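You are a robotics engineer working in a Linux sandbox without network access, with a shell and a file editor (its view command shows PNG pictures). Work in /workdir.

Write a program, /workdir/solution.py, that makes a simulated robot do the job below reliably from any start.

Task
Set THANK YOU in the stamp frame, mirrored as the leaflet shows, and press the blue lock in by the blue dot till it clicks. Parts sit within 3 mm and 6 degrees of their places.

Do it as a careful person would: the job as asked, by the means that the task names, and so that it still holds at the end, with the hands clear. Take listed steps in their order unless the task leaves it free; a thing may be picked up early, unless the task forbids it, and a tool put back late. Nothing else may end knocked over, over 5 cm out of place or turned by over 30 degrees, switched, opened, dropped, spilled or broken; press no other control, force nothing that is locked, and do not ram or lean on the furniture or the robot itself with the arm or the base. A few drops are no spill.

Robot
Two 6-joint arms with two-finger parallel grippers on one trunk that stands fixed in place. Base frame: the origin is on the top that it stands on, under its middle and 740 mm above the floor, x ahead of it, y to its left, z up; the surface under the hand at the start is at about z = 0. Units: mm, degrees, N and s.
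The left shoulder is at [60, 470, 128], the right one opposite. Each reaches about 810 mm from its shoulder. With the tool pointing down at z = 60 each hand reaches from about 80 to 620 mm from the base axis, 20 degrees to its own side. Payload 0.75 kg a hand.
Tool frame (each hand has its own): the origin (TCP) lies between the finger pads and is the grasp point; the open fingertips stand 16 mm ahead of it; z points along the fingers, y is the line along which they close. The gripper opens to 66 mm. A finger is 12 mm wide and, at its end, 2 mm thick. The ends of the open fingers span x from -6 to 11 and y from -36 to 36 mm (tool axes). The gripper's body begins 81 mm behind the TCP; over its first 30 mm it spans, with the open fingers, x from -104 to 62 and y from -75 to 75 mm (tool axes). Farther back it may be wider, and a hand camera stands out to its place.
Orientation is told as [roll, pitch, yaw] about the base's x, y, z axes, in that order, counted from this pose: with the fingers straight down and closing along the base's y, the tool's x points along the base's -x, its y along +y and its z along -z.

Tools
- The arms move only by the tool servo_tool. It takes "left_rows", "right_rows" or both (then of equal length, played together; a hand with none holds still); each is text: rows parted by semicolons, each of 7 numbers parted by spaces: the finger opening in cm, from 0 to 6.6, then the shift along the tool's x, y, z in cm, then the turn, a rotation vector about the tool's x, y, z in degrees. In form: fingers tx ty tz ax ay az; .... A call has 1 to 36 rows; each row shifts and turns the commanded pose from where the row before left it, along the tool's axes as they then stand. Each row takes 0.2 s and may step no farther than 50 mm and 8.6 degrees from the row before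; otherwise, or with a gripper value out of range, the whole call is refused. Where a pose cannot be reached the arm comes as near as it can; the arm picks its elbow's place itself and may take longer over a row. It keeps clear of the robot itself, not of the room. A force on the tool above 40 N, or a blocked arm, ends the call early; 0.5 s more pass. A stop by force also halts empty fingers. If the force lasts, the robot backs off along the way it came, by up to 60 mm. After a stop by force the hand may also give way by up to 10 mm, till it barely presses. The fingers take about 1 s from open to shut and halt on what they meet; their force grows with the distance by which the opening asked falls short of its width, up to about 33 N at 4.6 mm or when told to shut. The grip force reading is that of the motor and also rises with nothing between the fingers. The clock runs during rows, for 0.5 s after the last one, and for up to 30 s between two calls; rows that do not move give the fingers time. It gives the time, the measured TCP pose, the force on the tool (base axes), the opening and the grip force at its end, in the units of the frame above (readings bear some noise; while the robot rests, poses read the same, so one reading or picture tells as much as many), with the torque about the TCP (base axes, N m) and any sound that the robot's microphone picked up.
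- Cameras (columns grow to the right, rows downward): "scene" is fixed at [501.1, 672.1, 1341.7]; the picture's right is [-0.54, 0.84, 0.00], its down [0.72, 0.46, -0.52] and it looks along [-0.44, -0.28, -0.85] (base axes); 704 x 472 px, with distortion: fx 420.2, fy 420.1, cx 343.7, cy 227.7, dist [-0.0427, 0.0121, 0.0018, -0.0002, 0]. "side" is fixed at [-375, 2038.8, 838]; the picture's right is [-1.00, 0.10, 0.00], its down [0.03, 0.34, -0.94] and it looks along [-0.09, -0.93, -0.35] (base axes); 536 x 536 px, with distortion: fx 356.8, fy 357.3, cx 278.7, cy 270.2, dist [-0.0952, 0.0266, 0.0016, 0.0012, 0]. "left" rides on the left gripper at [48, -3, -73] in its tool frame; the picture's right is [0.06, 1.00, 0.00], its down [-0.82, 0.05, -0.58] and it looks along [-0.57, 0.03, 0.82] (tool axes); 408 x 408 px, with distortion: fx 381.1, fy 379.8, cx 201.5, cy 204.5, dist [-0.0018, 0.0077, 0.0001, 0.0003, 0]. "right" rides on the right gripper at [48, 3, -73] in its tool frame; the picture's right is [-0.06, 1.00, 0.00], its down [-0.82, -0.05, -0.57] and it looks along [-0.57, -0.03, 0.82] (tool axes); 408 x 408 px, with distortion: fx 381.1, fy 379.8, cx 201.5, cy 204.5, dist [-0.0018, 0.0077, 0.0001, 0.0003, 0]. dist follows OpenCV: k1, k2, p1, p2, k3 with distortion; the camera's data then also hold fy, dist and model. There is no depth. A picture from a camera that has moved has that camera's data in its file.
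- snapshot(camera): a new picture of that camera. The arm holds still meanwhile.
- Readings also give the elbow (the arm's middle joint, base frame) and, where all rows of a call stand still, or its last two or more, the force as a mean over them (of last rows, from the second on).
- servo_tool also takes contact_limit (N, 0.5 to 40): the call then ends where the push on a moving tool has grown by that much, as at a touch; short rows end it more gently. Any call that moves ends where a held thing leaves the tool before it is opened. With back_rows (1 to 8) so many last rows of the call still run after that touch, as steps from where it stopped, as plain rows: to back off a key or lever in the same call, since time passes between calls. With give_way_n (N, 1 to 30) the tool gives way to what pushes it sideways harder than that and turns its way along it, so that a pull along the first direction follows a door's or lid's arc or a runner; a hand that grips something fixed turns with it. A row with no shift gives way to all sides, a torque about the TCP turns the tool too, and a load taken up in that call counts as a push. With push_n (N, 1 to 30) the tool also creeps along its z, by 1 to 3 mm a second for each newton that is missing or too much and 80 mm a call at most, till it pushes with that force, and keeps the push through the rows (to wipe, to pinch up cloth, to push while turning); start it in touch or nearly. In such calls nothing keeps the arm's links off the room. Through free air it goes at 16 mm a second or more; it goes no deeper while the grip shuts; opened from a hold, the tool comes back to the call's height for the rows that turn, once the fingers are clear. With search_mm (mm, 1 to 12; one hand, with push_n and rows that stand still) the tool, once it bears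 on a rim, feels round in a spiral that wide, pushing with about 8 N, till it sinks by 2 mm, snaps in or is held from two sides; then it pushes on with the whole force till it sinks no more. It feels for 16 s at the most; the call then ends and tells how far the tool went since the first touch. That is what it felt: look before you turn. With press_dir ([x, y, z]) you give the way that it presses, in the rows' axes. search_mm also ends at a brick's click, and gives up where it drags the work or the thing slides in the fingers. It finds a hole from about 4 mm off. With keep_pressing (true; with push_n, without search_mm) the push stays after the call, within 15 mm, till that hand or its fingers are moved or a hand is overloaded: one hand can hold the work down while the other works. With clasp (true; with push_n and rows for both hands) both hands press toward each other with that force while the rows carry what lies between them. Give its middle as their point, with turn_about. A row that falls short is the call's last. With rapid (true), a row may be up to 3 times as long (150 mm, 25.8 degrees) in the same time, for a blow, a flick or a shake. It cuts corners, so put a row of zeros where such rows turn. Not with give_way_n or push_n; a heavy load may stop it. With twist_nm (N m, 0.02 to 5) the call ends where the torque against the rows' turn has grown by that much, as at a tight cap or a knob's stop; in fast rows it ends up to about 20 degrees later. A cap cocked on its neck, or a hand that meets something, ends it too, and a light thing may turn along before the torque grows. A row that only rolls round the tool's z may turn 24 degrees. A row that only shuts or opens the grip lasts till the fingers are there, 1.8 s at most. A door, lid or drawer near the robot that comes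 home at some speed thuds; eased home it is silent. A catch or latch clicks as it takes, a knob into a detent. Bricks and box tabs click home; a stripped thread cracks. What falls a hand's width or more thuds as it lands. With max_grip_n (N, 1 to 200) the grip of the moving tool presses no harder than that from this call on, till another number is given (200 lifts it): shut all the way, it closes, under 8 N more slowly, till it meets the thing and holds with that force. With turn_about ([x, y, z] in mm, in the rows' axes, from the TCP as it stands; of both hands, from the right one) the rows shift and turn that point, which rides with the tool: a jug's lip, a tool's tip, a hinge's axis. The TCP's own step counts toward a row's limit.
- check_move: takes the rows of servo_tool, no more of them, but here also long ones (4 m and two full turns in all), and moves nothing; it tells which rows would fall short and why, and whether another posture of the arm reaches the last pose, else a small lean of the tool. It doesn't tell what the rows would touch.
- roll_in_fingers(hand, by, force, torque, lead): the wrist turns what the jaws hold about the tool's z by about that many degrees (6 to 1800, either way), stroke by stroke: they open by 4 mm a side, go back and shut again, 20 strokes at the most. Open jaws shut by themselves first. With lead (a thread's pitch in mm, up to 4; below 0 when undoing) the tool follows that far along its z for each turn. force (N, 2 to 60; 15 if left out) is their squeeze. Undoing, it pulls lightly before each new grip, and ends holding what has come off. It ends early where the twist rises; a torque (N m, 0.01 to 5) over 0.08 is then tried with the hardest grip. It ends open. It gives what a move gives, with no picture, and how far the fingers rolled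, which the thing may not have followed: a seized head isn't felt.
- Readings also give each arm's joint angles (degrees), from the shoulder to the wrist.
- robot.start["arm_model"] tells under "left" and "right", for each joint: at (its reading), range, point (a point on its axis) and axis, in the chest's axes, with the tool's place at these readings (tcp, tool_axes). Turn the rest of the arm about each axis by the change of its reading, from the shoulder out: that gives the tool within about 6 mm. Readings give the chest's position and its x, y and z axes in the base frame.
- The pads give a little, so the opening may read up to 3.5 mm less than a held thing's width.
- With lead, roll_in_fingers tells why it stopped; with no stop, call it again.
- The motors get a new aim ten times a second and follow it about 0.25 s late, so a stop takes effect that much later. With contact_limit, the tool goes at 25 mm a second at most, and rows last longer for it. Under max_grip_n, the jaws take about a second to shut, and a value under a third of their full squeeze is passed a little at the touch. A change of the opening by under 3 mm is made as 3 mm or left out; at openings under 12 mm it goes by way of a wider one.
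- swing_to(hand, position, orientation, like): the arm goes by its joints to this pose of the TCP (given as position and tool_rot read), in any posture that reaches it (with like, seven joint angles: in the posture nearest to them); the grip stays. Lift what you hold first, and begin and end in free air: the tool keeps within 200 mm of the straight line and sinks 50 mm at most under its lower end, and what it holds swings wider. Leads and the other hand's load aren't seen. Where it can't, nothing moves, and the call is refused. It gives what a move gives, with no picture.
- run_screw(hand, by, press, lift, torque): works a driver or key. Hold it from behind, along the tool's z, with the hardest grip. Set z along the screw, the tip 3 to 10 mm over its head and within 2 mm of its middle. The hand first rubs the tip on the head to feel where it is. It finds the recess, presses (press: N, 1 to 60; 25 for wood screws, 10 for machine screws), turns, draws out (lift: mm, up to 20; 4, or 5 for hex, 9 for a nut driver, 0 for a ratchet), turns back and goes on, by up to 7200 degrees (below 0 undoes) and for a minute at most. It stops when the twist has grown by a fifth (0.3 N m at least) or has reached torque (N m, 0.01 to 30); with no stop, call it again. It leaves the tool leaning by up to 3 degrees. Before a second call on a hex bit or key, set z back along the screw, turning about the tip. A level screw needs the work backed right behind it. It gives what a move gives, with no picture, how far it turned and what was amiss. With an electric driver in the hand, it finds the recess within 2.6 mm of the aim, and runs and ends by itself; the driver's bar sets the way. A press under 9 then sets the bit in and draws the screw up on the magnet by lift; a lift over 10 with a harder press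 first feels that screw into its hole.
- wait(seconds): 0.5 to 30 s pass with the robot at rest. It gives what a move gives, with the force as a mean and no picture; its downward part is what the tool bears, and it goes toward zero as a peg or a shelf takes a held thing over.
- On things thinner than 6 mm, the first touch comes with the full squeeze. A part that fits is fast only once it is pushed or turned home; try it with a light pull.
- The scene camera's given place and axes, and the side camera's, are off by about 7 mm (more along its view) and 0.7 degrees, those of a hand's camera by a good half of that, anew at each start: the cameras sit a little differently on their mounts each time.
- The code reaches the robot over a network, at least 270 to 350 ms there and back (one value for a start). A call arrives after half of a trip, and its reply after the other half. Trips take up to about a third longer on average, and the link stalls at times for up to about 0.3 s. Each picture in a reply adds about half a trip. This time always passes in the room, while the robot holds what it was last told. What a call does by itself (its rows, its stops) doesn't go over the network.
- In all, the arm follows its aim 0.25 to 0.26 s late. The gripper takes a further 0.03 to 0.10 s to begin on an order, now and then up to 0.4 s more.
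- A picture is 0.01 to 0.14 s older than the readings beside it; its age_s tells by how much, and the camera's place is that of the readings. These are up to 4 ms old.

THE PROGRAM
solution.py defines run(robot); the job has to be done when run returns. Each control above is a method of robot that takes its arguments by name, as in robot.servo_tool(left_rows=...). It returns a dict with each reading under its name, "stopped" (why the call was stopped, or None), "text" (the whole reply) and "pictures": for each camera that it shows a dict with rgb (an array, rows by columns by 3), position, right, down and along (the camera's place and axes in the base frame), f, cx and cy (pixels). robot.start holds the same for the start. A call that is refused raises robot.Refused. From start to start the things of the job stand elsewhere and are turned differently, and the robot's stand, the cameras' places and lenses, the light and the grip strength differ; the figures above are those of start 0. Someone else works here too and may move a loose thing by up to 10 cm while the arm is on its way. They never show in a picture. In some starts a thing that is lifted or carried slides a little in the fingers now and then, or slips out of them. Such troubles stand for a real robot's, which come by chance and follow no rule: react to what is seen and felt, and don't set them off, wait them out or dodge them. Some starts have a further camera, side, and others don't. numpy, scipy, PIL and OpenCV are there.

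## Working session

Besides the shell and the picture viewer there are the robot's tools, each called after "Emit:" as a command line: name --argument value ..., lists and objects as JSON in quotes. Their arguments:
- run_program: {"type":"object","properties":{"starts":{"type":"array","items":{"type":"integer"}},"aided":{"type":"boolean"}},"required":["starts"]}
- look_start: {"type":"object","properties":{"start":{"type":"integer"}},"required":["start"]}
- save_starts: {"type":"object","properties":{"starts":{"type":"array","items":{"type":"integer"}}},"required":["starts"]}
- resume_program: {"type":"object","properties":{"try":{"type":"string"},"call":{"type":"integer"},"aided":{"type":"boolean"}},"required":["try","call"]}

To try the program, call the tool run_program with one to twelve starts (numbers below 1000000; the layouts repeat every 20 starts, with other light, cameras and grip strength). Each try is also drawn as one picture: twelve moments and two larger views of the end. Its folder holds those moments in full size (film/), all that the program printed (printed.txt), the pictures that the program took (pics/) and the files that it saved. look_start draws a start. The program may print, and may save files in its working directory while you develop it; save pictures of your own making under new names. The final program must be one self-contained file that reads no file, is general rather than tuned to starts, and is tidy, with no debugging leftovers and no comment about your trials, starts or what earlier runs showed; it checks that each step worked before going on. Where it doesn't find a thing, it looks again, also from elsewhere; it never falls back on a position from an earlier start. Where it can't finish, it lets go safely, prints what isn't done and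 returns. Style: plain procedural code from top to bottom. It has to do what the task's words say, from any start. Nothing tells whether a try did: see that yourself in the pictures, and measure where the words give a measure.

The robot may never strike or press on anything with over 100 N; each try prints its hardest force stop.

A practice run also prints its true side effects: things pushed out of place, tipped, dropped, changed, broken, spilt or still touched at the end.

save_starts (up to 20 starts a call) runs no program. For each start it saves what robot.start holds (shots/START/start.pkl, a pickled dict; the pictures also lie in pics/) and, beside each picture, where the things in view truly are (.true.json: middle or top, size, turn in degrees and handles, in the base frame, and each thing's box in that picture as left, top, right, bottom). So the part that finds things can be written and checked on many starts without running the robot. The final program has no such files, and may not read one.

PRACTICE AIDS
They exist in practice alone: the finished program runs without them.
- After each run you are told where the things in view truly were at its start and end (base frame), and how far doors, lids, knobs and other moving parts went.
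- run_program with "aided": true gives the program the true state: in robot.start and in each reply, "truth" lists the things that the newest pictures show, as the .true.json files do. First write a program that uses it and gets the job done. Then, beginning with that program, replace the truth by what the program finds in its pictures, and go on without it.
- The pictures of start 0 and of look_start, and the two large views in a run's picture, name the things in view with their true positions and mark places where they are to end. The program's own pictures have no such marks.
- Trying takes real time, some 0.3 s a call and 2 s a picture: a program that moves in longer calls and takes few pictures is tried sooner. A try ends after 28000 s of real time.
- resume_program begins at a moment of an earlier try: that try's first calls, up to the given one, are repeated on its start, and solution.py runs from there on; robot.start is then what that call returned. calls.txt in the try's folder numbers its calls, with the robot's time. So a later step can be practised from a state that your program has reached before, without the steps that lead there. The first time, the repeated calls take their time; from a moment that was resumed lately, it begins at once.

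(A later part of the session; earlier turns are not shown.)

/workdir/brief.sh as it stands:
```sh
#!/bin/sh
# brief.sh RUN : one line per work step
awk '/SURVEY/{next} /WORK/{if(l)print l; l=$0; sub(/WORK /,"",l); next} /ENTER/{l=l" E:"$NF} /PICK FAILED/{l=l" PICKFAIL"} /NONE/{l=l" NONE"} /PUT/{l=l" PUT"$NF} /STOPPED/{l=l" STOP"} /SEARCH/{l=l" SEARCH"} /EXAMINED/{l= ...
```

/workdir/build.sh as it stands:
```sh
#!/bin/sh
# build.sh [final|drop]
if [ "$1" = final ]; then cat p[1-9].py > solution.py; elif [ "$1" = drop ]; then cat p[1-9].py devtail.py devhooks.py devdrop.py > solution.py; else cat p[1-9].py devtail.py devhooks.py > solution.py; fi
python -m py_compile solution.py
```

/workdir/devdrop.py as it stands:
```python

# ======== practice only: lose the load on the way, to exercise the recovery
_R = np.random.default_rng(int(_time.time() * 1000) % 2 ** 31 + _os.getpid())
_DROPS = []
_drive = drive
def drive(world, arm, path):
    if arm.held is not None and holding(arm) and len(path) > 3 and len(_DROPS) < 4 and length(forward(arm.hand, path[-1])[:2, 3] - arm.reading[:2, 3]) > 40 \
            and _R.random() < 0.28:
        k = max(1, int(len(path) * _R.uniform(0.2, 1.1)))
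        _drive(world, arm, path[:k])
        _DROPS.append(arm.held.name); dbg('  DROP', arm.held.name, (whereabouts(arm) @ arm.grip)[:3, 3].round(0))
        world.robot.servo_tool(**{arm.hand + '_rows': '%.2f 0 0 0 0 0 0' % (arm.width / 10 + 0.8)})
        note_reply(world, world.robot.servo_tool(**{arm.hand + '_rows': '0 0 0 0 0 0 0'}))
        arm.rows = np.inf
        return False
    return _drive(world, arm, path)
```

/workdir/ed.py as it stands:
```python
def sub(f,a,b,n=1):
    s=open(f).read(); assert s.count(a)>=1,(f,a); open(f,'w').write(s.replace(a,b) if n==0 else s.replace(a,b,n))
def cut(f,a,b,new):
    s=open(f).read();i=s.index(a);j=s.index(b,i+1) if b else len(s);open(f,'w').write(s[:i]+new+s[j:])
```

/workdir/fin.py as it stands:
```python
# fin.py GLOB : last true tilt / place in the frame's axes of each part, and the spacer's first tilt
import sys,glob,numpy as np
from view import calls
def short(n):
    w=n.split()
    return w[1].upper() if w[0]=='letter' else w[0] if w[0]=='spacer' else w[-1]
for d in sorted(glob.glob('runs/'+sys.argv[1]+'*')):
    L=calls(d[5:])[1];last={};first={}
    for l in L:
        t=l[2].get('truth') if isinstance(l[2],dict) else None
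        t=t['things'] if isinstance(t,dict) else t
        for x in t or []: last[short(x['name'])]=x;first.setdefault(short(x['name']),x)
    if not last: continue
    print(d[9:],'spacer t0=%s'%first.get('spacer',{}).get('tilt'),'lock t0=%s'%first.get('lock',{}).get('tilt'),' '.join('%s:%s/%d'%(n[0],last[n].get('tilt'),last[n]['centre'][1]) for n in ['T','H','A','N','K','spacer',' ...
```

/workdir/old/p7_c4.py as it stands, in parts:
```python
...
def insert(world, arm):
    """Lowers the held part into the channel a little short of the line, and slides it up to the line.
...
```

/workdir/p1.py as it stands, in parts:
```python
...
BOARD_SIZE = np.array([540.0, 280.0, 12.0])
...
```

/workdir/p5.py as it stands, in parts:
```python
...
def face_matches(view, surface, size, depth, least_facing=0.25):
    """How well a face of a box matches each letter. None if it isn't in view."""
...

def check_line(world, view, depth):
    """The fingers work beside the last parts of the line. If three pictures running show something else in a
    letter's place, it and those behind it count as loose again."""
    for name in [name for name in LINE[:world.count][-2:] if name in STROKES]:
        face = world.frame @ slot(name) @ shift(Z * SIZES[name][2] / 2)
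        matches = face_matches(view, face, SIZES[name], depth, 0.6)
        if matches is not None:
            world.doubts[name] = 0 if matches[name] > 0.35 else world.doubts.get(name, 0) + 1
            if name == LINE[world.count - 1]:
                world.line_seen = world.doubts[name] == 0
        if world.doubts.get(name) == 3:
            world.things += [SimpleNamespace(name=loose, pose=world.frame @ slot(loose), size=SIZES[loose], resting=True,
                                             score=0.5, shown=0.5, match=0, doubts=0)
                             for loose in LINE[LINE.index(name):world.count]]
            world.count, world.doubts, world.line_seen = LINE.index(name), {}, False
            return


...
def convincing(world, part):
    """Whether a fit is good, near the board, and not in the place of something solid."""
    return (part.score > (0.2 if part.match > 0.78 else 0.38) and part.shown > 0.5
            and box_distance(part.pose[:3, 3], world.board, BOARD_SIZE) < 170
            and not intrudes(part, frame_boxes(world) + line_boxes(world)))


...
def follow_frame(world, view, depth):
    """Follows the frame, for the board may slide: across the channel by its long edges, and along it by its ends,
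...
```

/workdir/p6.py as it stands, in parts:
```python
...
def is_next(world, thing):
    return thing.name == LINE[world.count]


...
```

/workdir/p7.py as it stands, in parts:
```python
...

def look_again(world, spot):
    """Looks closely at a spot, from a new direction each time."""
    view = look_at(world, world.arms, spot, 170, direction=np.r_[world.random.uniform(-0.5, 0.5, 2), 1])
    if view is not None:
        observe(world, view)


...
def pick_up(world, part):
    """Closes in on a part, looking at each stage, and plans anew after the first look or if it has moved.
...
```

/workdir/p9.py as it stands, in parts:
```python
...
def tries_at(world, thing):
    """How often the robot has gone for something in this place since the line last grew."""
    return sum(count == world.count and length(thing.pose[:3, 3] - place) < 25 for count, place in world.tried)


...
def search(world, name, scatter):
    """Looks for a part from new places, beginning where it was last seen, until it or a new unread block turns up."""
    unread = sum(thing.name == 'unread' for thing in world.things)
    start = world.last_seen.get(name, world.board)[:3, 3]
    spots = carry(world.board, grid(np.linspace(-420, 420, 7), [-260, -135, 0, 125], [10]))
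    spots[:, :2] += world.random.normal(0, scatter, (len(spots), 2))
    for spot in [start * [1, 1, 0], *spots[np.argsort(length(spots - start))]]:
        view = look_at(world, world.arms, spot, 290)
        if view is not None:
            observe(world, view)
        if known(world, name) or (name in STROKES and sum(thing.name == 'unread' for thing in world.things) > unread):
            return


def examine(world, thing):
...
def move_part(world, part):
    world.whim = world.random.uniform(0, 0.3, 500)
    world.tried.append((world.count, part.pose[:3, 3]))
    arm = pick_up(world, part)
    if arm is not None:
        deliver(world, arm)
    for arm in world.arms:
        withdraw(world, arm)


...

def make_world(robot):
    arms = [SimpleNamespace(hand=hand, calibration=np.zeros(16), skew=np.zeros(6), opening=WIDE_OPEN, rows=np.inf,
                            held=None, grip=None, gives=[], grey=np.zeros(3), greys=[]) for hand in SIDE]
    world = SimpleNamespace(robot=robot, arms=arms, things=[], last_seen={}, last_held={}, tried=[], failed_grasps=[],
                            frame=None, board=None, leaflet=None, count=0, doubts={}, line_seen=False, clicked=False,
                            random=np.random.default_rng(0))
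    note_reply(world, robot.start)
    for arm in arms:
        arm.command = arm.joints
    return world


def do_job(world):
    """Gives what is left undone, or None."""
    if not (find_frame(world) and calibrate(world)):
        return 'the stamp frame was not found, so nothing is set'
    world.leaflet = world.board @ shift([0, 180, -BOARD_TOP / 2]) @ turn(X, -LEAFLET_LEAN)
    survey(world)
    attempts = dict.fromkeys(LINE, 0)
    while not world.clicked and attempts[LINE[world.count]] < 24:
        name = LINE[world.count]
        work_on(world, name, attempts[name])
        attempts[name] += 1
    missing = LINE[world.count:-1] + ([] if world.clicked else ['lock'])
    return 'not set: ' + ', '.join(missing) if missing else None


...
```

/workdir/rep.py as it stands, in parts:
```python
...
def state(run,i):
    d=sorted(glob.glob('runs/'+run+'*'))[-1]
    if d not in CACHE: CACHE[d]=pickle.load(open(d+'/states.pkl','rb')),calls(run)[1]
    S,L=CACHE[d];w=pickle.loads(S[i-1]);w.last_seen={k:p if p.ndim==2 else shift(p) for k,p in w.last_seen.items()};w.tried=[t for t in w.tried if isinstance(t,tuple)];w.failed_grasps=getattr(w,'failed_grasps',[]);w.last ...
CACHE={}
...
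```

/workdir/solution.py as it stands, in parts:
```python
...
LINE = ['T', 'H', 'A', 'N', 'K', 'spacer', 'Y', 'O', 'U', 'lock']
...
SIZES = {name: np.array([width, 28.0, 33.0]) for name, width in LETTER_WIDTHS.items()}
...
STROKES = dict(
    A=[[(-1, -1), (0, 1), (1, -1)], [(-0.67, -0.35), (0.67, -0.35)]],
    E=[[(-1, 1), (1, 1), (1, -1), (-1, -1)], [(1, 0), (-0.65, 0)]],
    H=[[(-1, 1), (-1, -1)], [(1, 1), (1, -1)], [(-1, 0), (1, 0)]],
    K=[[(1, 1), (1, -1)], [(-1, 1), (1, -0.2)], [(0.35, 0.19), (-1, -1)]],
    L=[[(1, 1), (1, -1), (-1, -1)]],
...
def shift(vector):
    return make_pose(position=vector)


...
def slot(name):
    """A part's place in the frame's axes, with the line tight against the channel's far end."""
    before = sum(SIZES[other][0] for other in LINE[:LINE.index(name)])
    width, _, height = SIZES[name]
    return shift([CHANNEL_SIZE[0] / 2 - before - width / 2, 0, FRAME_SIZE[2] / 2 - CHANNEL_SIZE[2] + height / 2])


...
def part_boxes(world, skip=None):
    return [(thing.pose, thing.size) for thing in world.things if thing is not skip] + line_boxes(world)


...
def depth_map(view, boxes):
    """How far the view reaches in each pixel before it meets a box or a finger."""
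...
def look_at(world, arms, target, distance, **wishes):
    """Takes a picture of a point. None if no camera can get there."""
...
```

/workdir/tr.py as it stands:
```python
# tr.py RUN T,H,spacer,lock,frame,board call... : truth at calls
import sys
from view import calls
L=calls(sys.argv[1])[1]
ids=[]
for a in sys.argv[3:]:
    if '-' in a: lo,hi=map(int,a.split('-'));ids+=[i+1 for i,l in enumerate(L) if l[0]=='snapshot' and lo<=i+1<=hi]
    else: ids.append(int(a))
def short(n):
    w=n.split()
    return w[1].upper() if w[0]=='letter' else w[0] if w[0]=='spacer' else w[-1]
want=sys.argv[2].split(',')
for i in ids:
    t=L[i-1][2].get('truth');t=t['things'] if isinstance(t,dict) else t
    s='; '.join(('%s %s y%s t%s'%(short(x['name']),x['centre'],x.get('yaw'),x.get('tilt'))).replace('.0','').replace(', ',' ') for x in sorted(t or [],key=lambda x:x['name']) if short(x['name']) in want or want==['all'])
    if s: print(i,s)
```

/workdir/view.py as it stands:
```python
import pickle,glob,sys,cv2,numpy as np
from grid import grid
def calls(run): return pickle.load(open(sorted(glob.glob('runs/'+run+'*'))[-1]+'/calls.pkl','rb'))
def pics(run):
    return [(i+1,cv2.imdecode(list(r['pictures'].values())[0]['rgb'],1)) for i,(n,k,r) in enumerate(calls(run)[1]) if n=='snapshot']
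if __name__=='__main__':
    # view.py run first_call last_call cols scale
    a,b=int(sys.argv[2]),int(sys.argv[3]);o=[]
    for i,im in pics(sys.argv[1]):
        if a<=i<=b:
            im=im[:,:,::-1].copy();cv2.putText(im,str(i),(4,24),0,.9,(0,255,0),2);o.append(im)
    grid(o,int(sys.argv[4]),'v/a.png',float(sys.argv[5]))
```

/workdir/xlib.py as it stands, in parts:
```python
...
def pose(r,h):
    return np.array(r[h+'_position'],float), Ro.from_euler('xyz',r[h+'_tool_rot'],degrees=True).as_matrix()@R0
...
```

View /workdir/v/a.png

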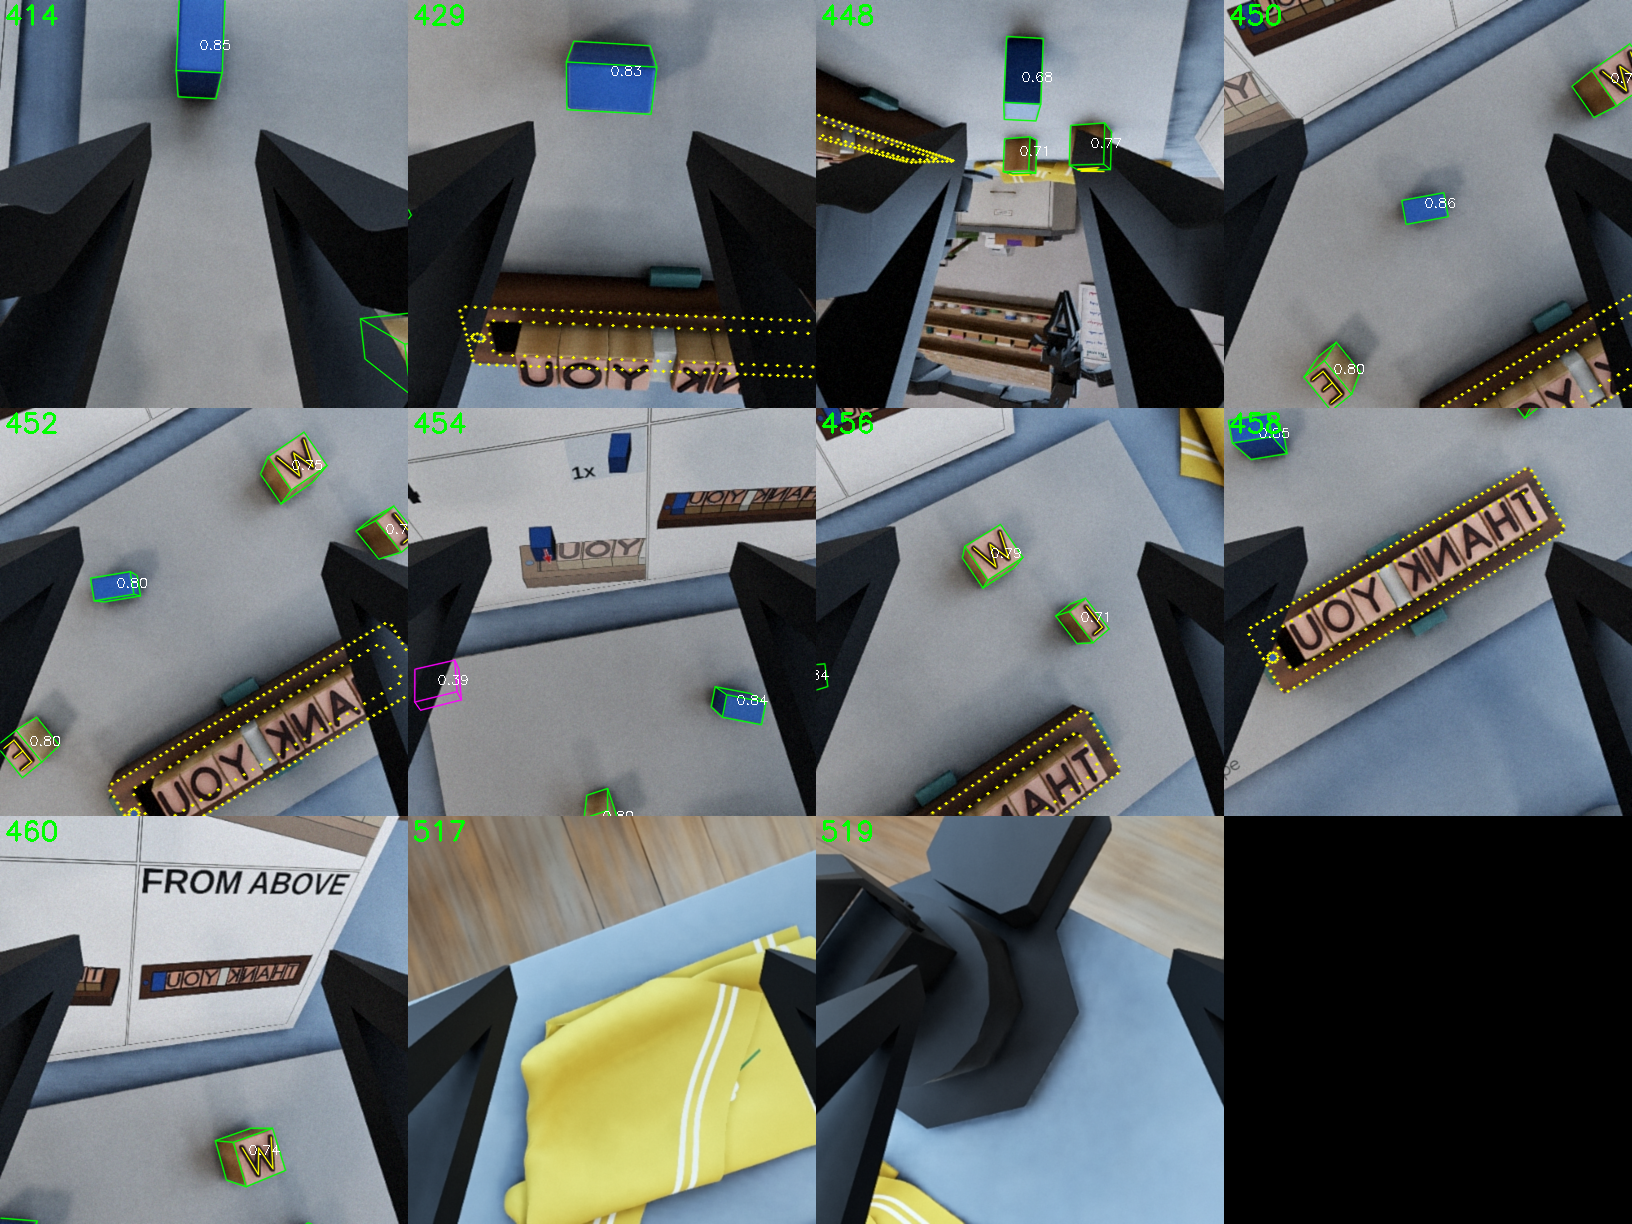

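```bash
cd /workdir && cat > /tmp/e.py <<'EOF'
import sys; sys.path.insert(0,'/workdir')
from ed import *
sub('p9.py',"""    world.tried.append((world.count, part.pose[:3, 3]))
    arm = pick_up(world, part)
    if arm is not None:
""","""    place, arm = part.pose[:3, 3], pick_up(world, part)
    if arm is None or not is_next(world, part):
        world.tried.append((world.count, place))
    if arm is not None:
""")
sub('p9.py',"""How often the robot has gone for something in this place since the line last grew.""","""How often the robot has gone for something in this place, with no use for it, since the line last grew.""")
sub('p9.py',"""    \"\"\"Looks for a part from new places, beginning where it was last seen, until it or a new unread block turns up.\"\"\"""","""    \"\"\"Looks for a part from new places, beginning where it was last seen, until it or a new unread block turns up.
    If neither does, things farther from the board count from then on.\"\"\"""")
sub('p9.py',"""for thing in world.things) > unread):
            return
""","""for thing in world.things) > unread):
            return
    world.scope = 300
""")
sub('p9.py',"random=np.random.default_rng(0))","scope=170, random=np.random.default_rng(0))")
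sub('p5.py',"world.board, BOARD_SIZE) < 170","world.board, BOARD_SIZE) < world.scope")
sub('rep.py',"w.last_held=getattr(w,'last_held',{});","w.last_held=getattr(w,'last_held',{});w.scope=float(__import__('os').environ.get('SCOPE',getattr(w,'scope',170)));")
EOF
python /tmp/e.py; ./build.sh; python tr.py 020_start128 spacer 269-310; cat > t31.py <<'EOF'
from rep import *
o=[]
for a in sys.argv[1:]:
    run,i=a.split(':');w,v,r=state(run,int(i))
    im=cv2.resize(v.rgb[20:240,94:314,::-1],None,fx=2,fy=2,interpolation=cv2.INTER_CUBIC);cv2.putText(im,a[4:],(4,24),0,.7,(0,255,0),2);o.append(im)
montage(o,4,'v/a.png',1)
EOF
python tr.py 020_start129 spacer 168-186
```

```text
269 spacer [380 95 18] y-134 t90
271 spacer [380 95 18] y-134 t90
274 spacer [380 95 18] y-134 t90
276 spacer [380 95 18] y-134 t90
281 spacer [379 94 75] y62 t90
283 spacer [464 229 80] y-120 t179
288 spacer [465 230 26] y-120 t180
291 spacer [465 230 26] y-120 t180
293 spacer [465 230 26] y-120 t180
297 spacer [465 230 84] y-120 t180
299 spacer [277 43 82] y90 t179
301 spacer [278 42 55] y90 t179
306 spacer [279 36 38] y91 t180
309 spacer [279 36 38] y91 t180
170 spacer [388 129 26] y80 t0
172 spacer [388 129 26] y80 t0
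176 spacer [389 128 84] y80 t0
178 spacer [281 43 84] y-90 t0
181 spacer [281 46 53] y-90 t1
183 spacer [279 44 54] y-89 t1
```

```bash
cd /workdir && python t31.py 020_start128:276 020_start128:291 020_start128:293 020_start128:297 020_start129:170 020_start129:172 020_start129:176 020_start129:178
```

```text
(no output)
```

View /workdir/v/a.png

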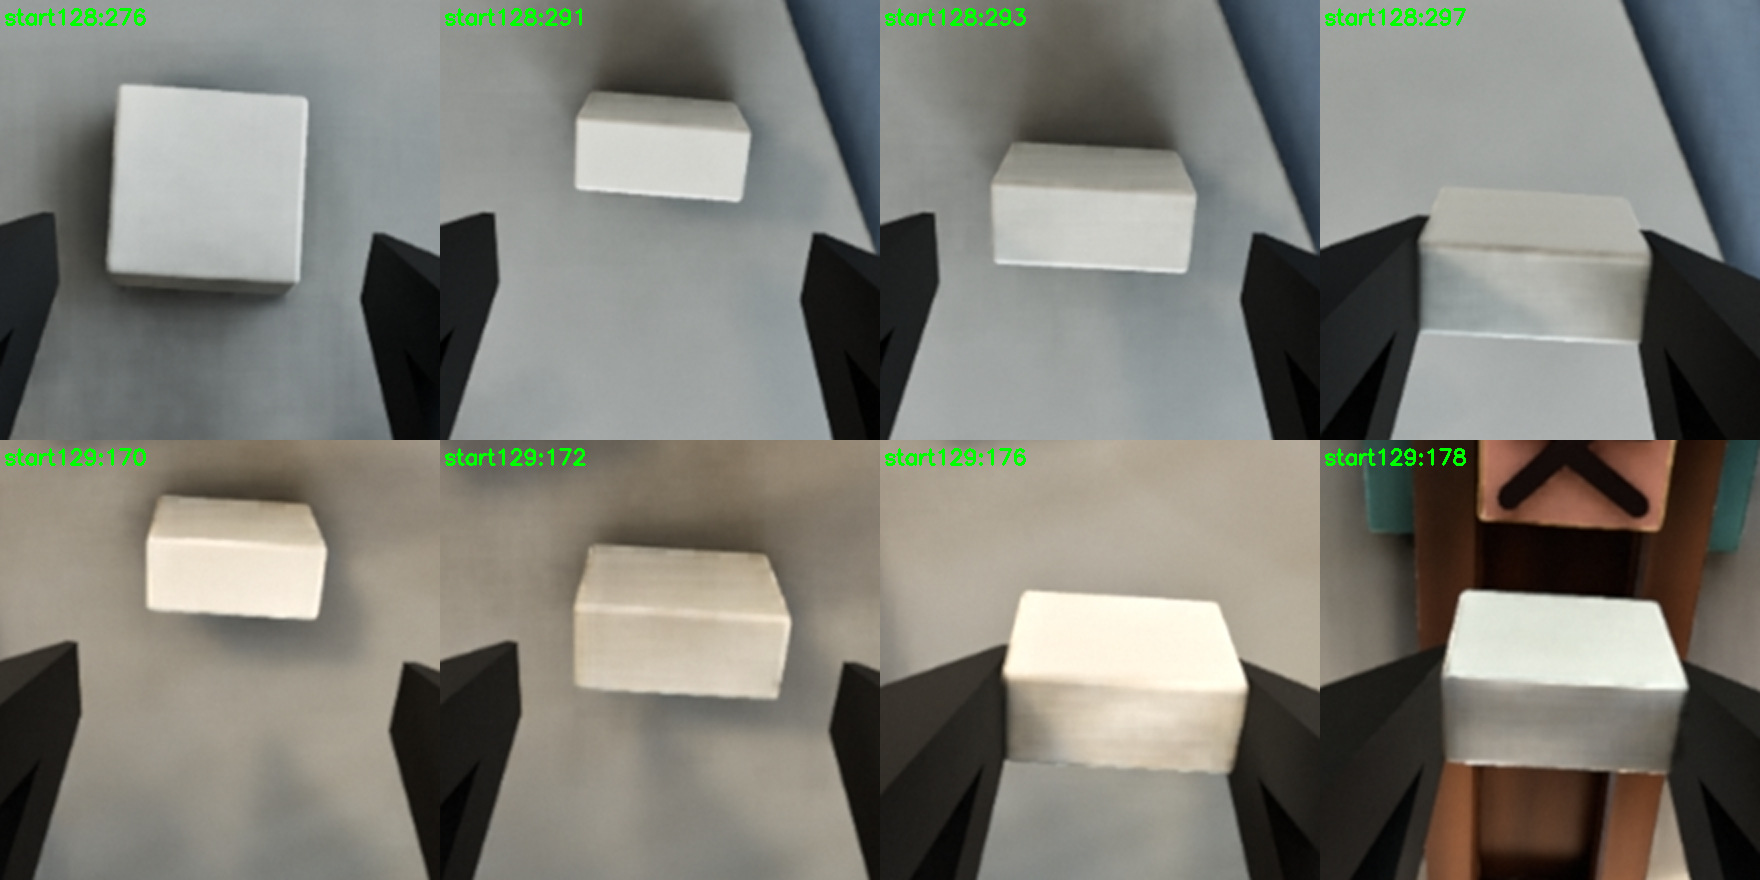

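Emit:
resume_program --try "020_start135" --call 81 --aided true

```text
start 135: the program ran to its end; ended at 1346 s after 517 calls; force stops 0; side effects: none; picture: runs/021_start135/film.png
truly, at the start (base frame, mm): letter u block middle [472.0, 74.0, 29.0], turned 53.0 degrees; letter o block middle [512.0, -87.0, 17.0], turned 180.0 degrees; letter y block middle [370.0, -226.0, 29.0], turned 12.0 degrees; spacer block middle [513.0, -9.0, 19.0], turned 96.0 degrees; letter k block middle [218.0, -99.0, 29.0], turned 0.0 degrees; letter n block middle [299.0, 257.0, 29.0], turned -171.0 degrees; letter a block middle [465.0, 165.0, 29.0], turned -80.0 degrees; letter h block middle [430.0, 114.0, 29.0], turned 92.0 degrees; letter t block middle [385.0, 241.0, 29.0], turned -36.0 degrees; type lock middle [452.0, -21.0, 20.0], turned 168.0 degrees; letter e block middle [360.0, 180.0, 29.0], turned -82.0 degrees; letter l block middle [360.0, -120.0, 29.0], turned -82.0 degrees; stamp frame middle [280.0, 30.0, 25.0], turned -90.0 degrees; type board middle [355.0, 30.0, 10.0], turned -90.0 degrees; letter w block middle [435.0, -85.0, 29.0], turned -86.0 degrees; leaflet middle [625.0, 30.0, 133.0], turned -90.0 degrees
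truly, at the end (base frame, mm): letter u block middle [281.0, 101.0, 41.0], turned -91.0 degrees; letter o block middle [281.0, 78.0, 41.0], turned -91.0 degrees; letter y block middle [281.0, 54.0, 41.0], turned -91.0 degrees; letter k block middle [281.0, 21.0, 41.0], turned -91.0 degrees; letter n block middle [280.0, 0.0, 41.0], turned 89.0 degrees; letter a block middle [280.0, -23.0, 41.0], turned -91.0 degrees; letter h block middle [280.0, -45.0, 41.0], turned 89.0 degrees; letter t block middle [280.0, -64.0, 41.0], turned -91.0 degrees; type lock middle [282.0, 121.0, 39.0], turned 89.0 degrees; yellow tea towel middle [363.0, -392.0, 8.0], its own corners [[211.0, -347.0, 1.0], [213.0, -478.0, 1.0], [258.0, -437.0, 6.0], [424.0, -284.0, 1.0]], 35% lying open; letter e block middle [360.0, 179.0, 29.0], turned -82.0 degrees; orange t-shirt middle [131.0, 728.0, 32.0], its own corners (two of the hem, then the upper outer ends) [[136.0, 649.0, 1.0], [127.0, 721.0, 1.0], [229.0, 777.0, 1.0], [54.0, 673.0, 1.0]], the middle of its top edge [153.0, 812.0, 5.0], 20% lying open; letter l block middle [360.0, -121.0, 29.0], turned -82.0 degrees; letter w block middle [435.0, -86.0, 29.0], turned -86.0 degrees
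THANK YOU is set and the lock has clicked.
calls 517 pics 181 cpu 171
```

```bash
cd /workdir; ./brief.sh 021_start135 | cut -c1-120 | grep -v "E:True c[0-9]*$"; python fin.py 021_
```

```text
[69] T 0 None t=358 EXAM PUT1.0 c0
[97] T 1 None t=427 EXAM
[101] T 2 None t=438 SEARCH
[174] T 3 None t=611 SEARCH
[195] T 4 None t=654 EXAM
[203] T 5 T[33.1 -124.2 8.6] ln0 s0.75 t=688 PUT0.0 c0
[316] spacer 0 spacer[520. -15.1 17.8] ln24 s0.76 t=912 PICKFAIL
[322] spacer 1 None t=926 SEARCH
[324] spacer 2 spacer[518.2 -14.6 17.6] ln16 s0.88 t=930 PUT1.0 c5
[344] spacer 3 spacer[474.5 263.9 28.3] ln0 s0.85 t=976 PUT0.0 c5
[379] spacer 5 spacer[286.7 35.6 38.2] ln0 s0.68 t=1047
[399] O 0 O[372.4 -14. 24.9] ln0 s0.73 t=1092 PUT0.0 c7
[454] lock 0 None t=1213 SEARCH
[457] lock 1 lock[458.6 -23.5 20.3] ln0 s0.91 t=1219 PUT1.0 c9
[472] lock 2 lock[472.7 265.7 20.3] ln1 s0.90 t=1250 PUT0.0 c9
[507] lock 4 lock[288.4 117.8 38.7] ln0 s0.70 t=1325 PRESS snap']
start135 spacer t0=65 lock t0=90 T:0/-64 H:0/-45 A:0/-23 N:0/0 K:0/21 s:0/36 Y:0/54 O:0/78 U:0/101 l:0/121
```

```bash
cd /workdir && cat > /tmp/e.py <<'EOF'
import sys; sys.path.insert(0,'/workdir')
from ed import *
sub('p5.py','def check_line(world, view, depth):','''def line_shows(world, view, name, depth):
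    """Whether the picture shows a letter at its place in the line. None if that place isn't in view."""
    matches = face_matches(view, world.frame @ slot(name) @ shift(Z * SIZES[name][2] / 2), SIZES[name], depth, 0.6)
    return None if matches is None else matches[name] > 0.35


def check_line(world, view, depth):''')
sub('p5.py',"""        face = world.frame @ slot(name) @ shift(Z * SIZES[name][2] / 2)
        matches = face_matches(view, face, SIZES[name], depth, 0.6)
        if matches is not None:
            world.doubts[name] = 0 if matches[name] > 0.35 else world.doubts.get(name, 0) + 1
""","""        shows = line_shows(world, view, name, depth)
        if shows is not None:
            world.doubts[name] = 0 if shows else world.doubts.get(name, 0) + 1
""")
sub('p9.py','def make_world(robot):','''def proofread(world):
    """The set letters that none of several pictures shows in their places."""
    unseen = [name for name in LINE[:world.count] if name in STROKES]
    for _ in range(6):
        if not unseen:
            break
        middle = world.frame @ slot(unseen[len(unseen) // 2])
        view = look_at(world, world.arms, middle[:3, 3], 230, direction=any_steep_way(world))
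        if view is not None:
            depth = depth_map(view, part_boxes(world))
            follow_frame(world, view, depth)
            unseen = [name for name in unseen if not line_shows(world, view, name, depth)]
    return unseen


def make_world(robot):''')
sub('p9.py',"""    missing = LINE[world.count:-1] + ([] if world.clicked else ['lock'])
    return 'not set: ' + ', '.join(missing) if missing else None""","""    missing = proofread(world) + LINE[world.count:-1] + ([] if world.clicked else ['lock'])
    return 'not in place: ' + ', '.join(missing) if missing else None""")
sub('p7.py',"""def look_again(world, spot):
    \"\"\"Looks closely at a spot, from a new direction each time.\"\"\"
    view = look_at(world, world.arms, spot, 170, direction=np.r_[world.random.uniform(-0.5, 0.5, 2), 1])""","""def any_steep_way(world):
    return np.r_[world.random.uniform(-0.5, 0.5, 2), 1]


def look_again(world, spot):
    \"\"\"Looks closely at a spot, from a new direction each time.\"\"\"
    view = look_at(world, world.arms, spot, 170, direction=any_steep_way(world))""")
EOF
python /tmp/e.py; ./build.sh final; awk '{n=length($0); if(n>120) c++; if(n>m) m=n} END{print c, m, NR}' solution.py; python - <<'EOF'
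import ast,re
src=open('/workdir/solution.py').read();t=ast.parse(src)
names=[n.name for n in t.body if isinstance(n,ast.FunctionDef)]+[x.id for n in t.body if isinstance(n,ast.Assign) for tg in n.targets for x in ast.walk(tg) if isinstance(x,ast.Name)]
print('unused',[n for n in names if len(re.findall(r'\b'+n+r'\b',src))<2])
for f in t.body:
    if isinstance(f,ast.FunctionDef):
        st={x.id for x in ast.walk(f) if isinstance(x,ast.Name) and isinstance(x.ctx,ast.Store)}|{a.arg for a in f.args.args}
        ld={x.id for x in ast.walk(f) if isinstance(x,ast.Name) and isinstance(x.ctx,ast.Load)}
        u=st-ld-{'_'}
        if u: print(f.name,'unused',u)
        sh=st&set(names)
        if sh: print(f.name,'shadows',sh)
at={x.attr for x in ast.walk(t) if isinstance(x,ast.Attribute) and isinstance(x.ctx,ast.Store)}|{k.arg for x in ast.walk(t) if isinstance(x,ast.Call) and getattr(x.func,'id','')=='SimpleNamespace' for k in x.keywords if k.arg}
print('attrs never read',at-{x.attr for x in ast.walk(t) if isinstance(x,ast.Attribute) and isinstance(x.ctx,ast.Load)})
print('no docstring',[f.name for f in t.body if isinstance(f,ast.FunctionDef) and not ast.get_docstring(f) and f.end_lineno-f.lineno>4])
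EOF
awk 'length($0)>120{print FILENAME":"FNR": "$0}' p[1-9].py | cut -c1-190
```

```text
34 136 1949
unused ['run']
forward shadows {'swing'}
inverse shadows {'swing'}
calibrate shadows {'lean'}
onward_costs shadows {'rise'}
attrs never read set()
no docstring ['forward', 'finger_points', 'note_reply', 'look', 'box_edges', 'frame_edges', 'part_edges', 'finger_edges', 'sight_fingers', 'learn_grey', 'ground_height', 'move_part', 'make_world', 'run']
p1.py:213:     middle = np.array([0, 1.44, 0.48, 0.07, -0.06, 0]) + loads[..., :1] * [0, 1.6, 0, 0, 0, 0] + loads[..., 3:] * [0, 0, 0, 0, 0.3, 0]
p2.py:47:     solids = [([0, side * 20.1, 0], [230, 11.8, 26]) for side in (-1, 1)] + [([side * 107.8, 0, 0], [14.4, 52, 26]) for side in (-1, 1)]
p2.py:65:     return [trunk, slab(0), leaflet_box(world), (world.board, BOARD_SIZE)] + frame_boxes(world) + part_boxes(world, skip)
p3.py:223:         sure *= np.where(outline[..., None], np.maximum(within[..., :-4], mirroring) * ramp(within[..., 4:], 1.15, 0.75), 1)
p4.py:71:         seat = difference(invert(board) @ frame, shift(-75 * Y) @ turn(Z, world.frame_turn))[[0, 1, 5]] / [5, 5, 2 * DEG]
p4.py:88:     world.sightings.append(SimpleNamespace(hand=view.arm.hand, joints=view.joints, camera=view.camera, landmark=landmark,
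p4.py:89:                                            pose=fit.poses[best], root=np.sqrt(np.maximum(values, 0))[:, None] * vectors.T))
p4.py:95:     fit = fit_edges(view, finger_edges(view.opening), starts, spread, [10, 7, 5, 3, 2, 1, 1], np.full(view.shape, 5000.0))
p5.py:66:     rim = np.array([[[a, b, 1] if k else [b, a, 1] for b in (-0.6, 0, 0.6)] for k in (0, 1) for a in (-1, 1)]).reshape(-1, 3)
p5.py:67:     inner, outer = [project(view, (rim * size[order][:, None] / 2 + np.trunc(rim) * [out, out, 0]) @ axes + poses[:, None, :3, 3])
p5.py:78:     spread = np.column_stack(np.broadcast_arrays(8, 8, np.where(resting, 1.5, 3), tip, tip, 25 * DEG, 0.2 * (name == 'unread')))
p5.py:88:     merits = fit.score * filled * (fit.seen / scale) ** 0.4 * np.where(resting, 1, 0.88) * (np.abs(sizes[:, 0] - 22) < 11)
p5.py:90:                             outline=fit.score[k], score=fit.score[k] * filled[k], shown=shown[k].mean(), match=0, doubts=0)
p5.py:119:         starts.append((along_ray(view, shift(spot) @ poses, heights)[chosen], np.full(chosen.sum(), width), resting[chosen]))
p5.py:134:         height = pose[2, 3] + max(ground_height(world, corner) - corner[2] for corner in corners[np.argsort(corners[:, 2])[:2]])
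p5.py:142:     inks = np.array([sample(cv2.GaussianBlur(ink_picture(letter) * 1.0, (0, 0), 7), (points * SIZES[letter][:2] * 8 + 128)[None])[0]
p5.py:151:     if unit(view.camera[:3, 3] - surface[:3, 3]) @ surface[:3, 2] < least_facing or in_sight(view, depth, spots[None]).mean() < 0.85:
p5.py:179:     guesses = sorted([guess for box in boxes for guess in read_letter(view, box, depth)], key=lambda guess: -guess.match)
p5.py:182:         fit = refit(view, [settled(world, view, guess) for guess in guesses if guess.name == name][:6], depth, material)[0]
p5.py:197:     In the hand's shadow a thing loses its colour, so a clear outline will do. A letter that is turned away keeps its name."""
p5.py:255:             world.things += [SimpleNamespace(name=loose, pose=world.frame @ slot(loose), size=SIZES[loose], resting=True,
p5.py:349:         fit = fit_edges(local, edges, starts, spread, [9, 6, 4, 3, 2, 2], depth, material, np.full(len(starts), stretch))
p5.py:363:     towel = cv2.morphologyEx(cv2.morphologyEx(view.yellow.astype(np.uint8), cv2.MORPH_OPEN, small), cv2.MORPH_CLOSE, large)
p5.py:365:     pale = view.white * ramp(light - cv2.morphologyEx(light, cv2.MORPH_OPEN, large), 0.08, 0.22) * (light > 0.03) * (towel == 0)
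p5.py:395:         for twin in [part] if part.name in LINE[:world.count] else [thing for thing in world.things if thing.name == part.name]:
p5.py:428:             seeds = seeds * ~cover(view, [carry(pose, CORNERS * size) for pose, size in part_boxes(world) + load], 2 * scale)
p6.py:78:     faces = np.array([turn(Z, 0), turn(X, np.pi)] + [turn(axis, side * np.pi / 2) for axis in (X, Y) for side in (-1, 1)])
p6.py:79:     return shift(Z * (BOARD_TOP + half_height(faces, part.size))[:, None]) @ faces, 6 + 12 * turns_left(part.name, faces)
p6.py:146:     turns = (turn(Y, np.arange(0, 360, 7.5) * DEG) @ np.array([across, turn(X, np.pi) @ across])[:, None]).reshape(-1, 4, 4)
p7.py:40:     """What the fingers' opening tells: the give of the pads, an unread block's width, or which side of the lock they hold."""
p7.py:79:             grasp, planned_for = best_grasp(world, part, FINGER_ROOM) or best_grasp(world, part, FINGER_ROOM / 2), part.pose
p9.py:12:     named = [thing for thing in world.things if thing.name == name and (tries_at(world, thing) < 4 or in_line(world, thing))]
p9.py:13:     return max(named, key=lambda thing: thing.score + in_line(world, thing) - 0.2 * tries_at(world, thing), default=None)
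p9.py:69:     things = [thing for thing in world.things if box_distance(thing.pose[:3, 3], world.frame, FRAME_SIZE + [0, 0, 80]) < 0]
```

```bash
cd /workdir && ls && cat build.sh && wc -l p[1-9].py solution.py && awk 'length($0)>120{print FILENAME":"FNR": "length($0)}' p[1-9].py | tr '\n' ' '
```

```text
__pycache__
brief.sh
build.sh
cal1.pkl
cal13.pkl
cal5.pkl
cal9.pkl
calib2.py
col.py
data
dev.py
devdrop.py
devhooks.py
devtail.py
dlib.py
e1.py
e12.py
e2.py
ed.py
fin.py
fric.py
grid.py
letters.pkl
lib.py
mkdata.py
mlib.py
old
p1.py
p2.py
p3.py
p4.py
p5.py
p6.py
p7.py
p9.py
pics
rep.py
runs
seg.sh
shots
show.py
solution.py
start0
summ.py
t0.py
t1.py
t10.py
t11.py
t12.py
t13.py
t14.py
t15.py
t16.py
t17.py
t18.py
t19.py
t2.py
t20.py
t21.py
t22.py
t23.py
t24.py
t25.py
t26.py
t27.py
t28.py
t29.py
t3.py
t30.py
t31.py
t4.py
t5.py
t6.py
t7.py
t8.py
t9.py
t_finger.py
t_finger2.py
tr.py
v
view.py
xlib.py
#!/bin/sh
# build.sh [final|drop]
if [ "$1" = final ]; then cat p[1-9].py > solution.py; elif [ "$1" = drop ]; then cat p[1-9].py devtail.py devhooks.py devdrop.py > solution.py; else cat p[1-9].py devtail.py devhooks.py > solution.py; fi
python -m py_compile solution.py
   243 p1.py
   264 p2.py
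   250 p3.py
   186 p4.py
   436 p5.py
   190 p6.py
   234 p7.py
   146 p9.py
  1949 solution.py
  3898 total
p1.py:213: 134 p2.py:47: 136 p2.py:65: 121 p3.py:223: 124 p4.py:71: 121 p4.py:88: 121 p4.py:89: 123 p4.py:95: 122 p5.py:66: 125 p5.py:67: 130 p5.py:78: 128 p5.py:88: 122 p5.py:90: 123 p5.py:119: 125 p5.py:134: 128 p5.py:142: 132 p5.py:151: 133 p5.py:179: 121 p5.py:182: 123 p5.py:197: 126 p5.py:255: 121 p5.py:349: 121 p5.py:363: 123 p5.py:365: 128 p5.py:395: 128 p5.py:428: 125 p6.py:78: 122 p6.py:79: 121 p6.py:146: 124 p7.py:40: 126 p7.py:79: 124 p9.py:12: 125 p9.py:13: 121 p9.py:69: 123 
```

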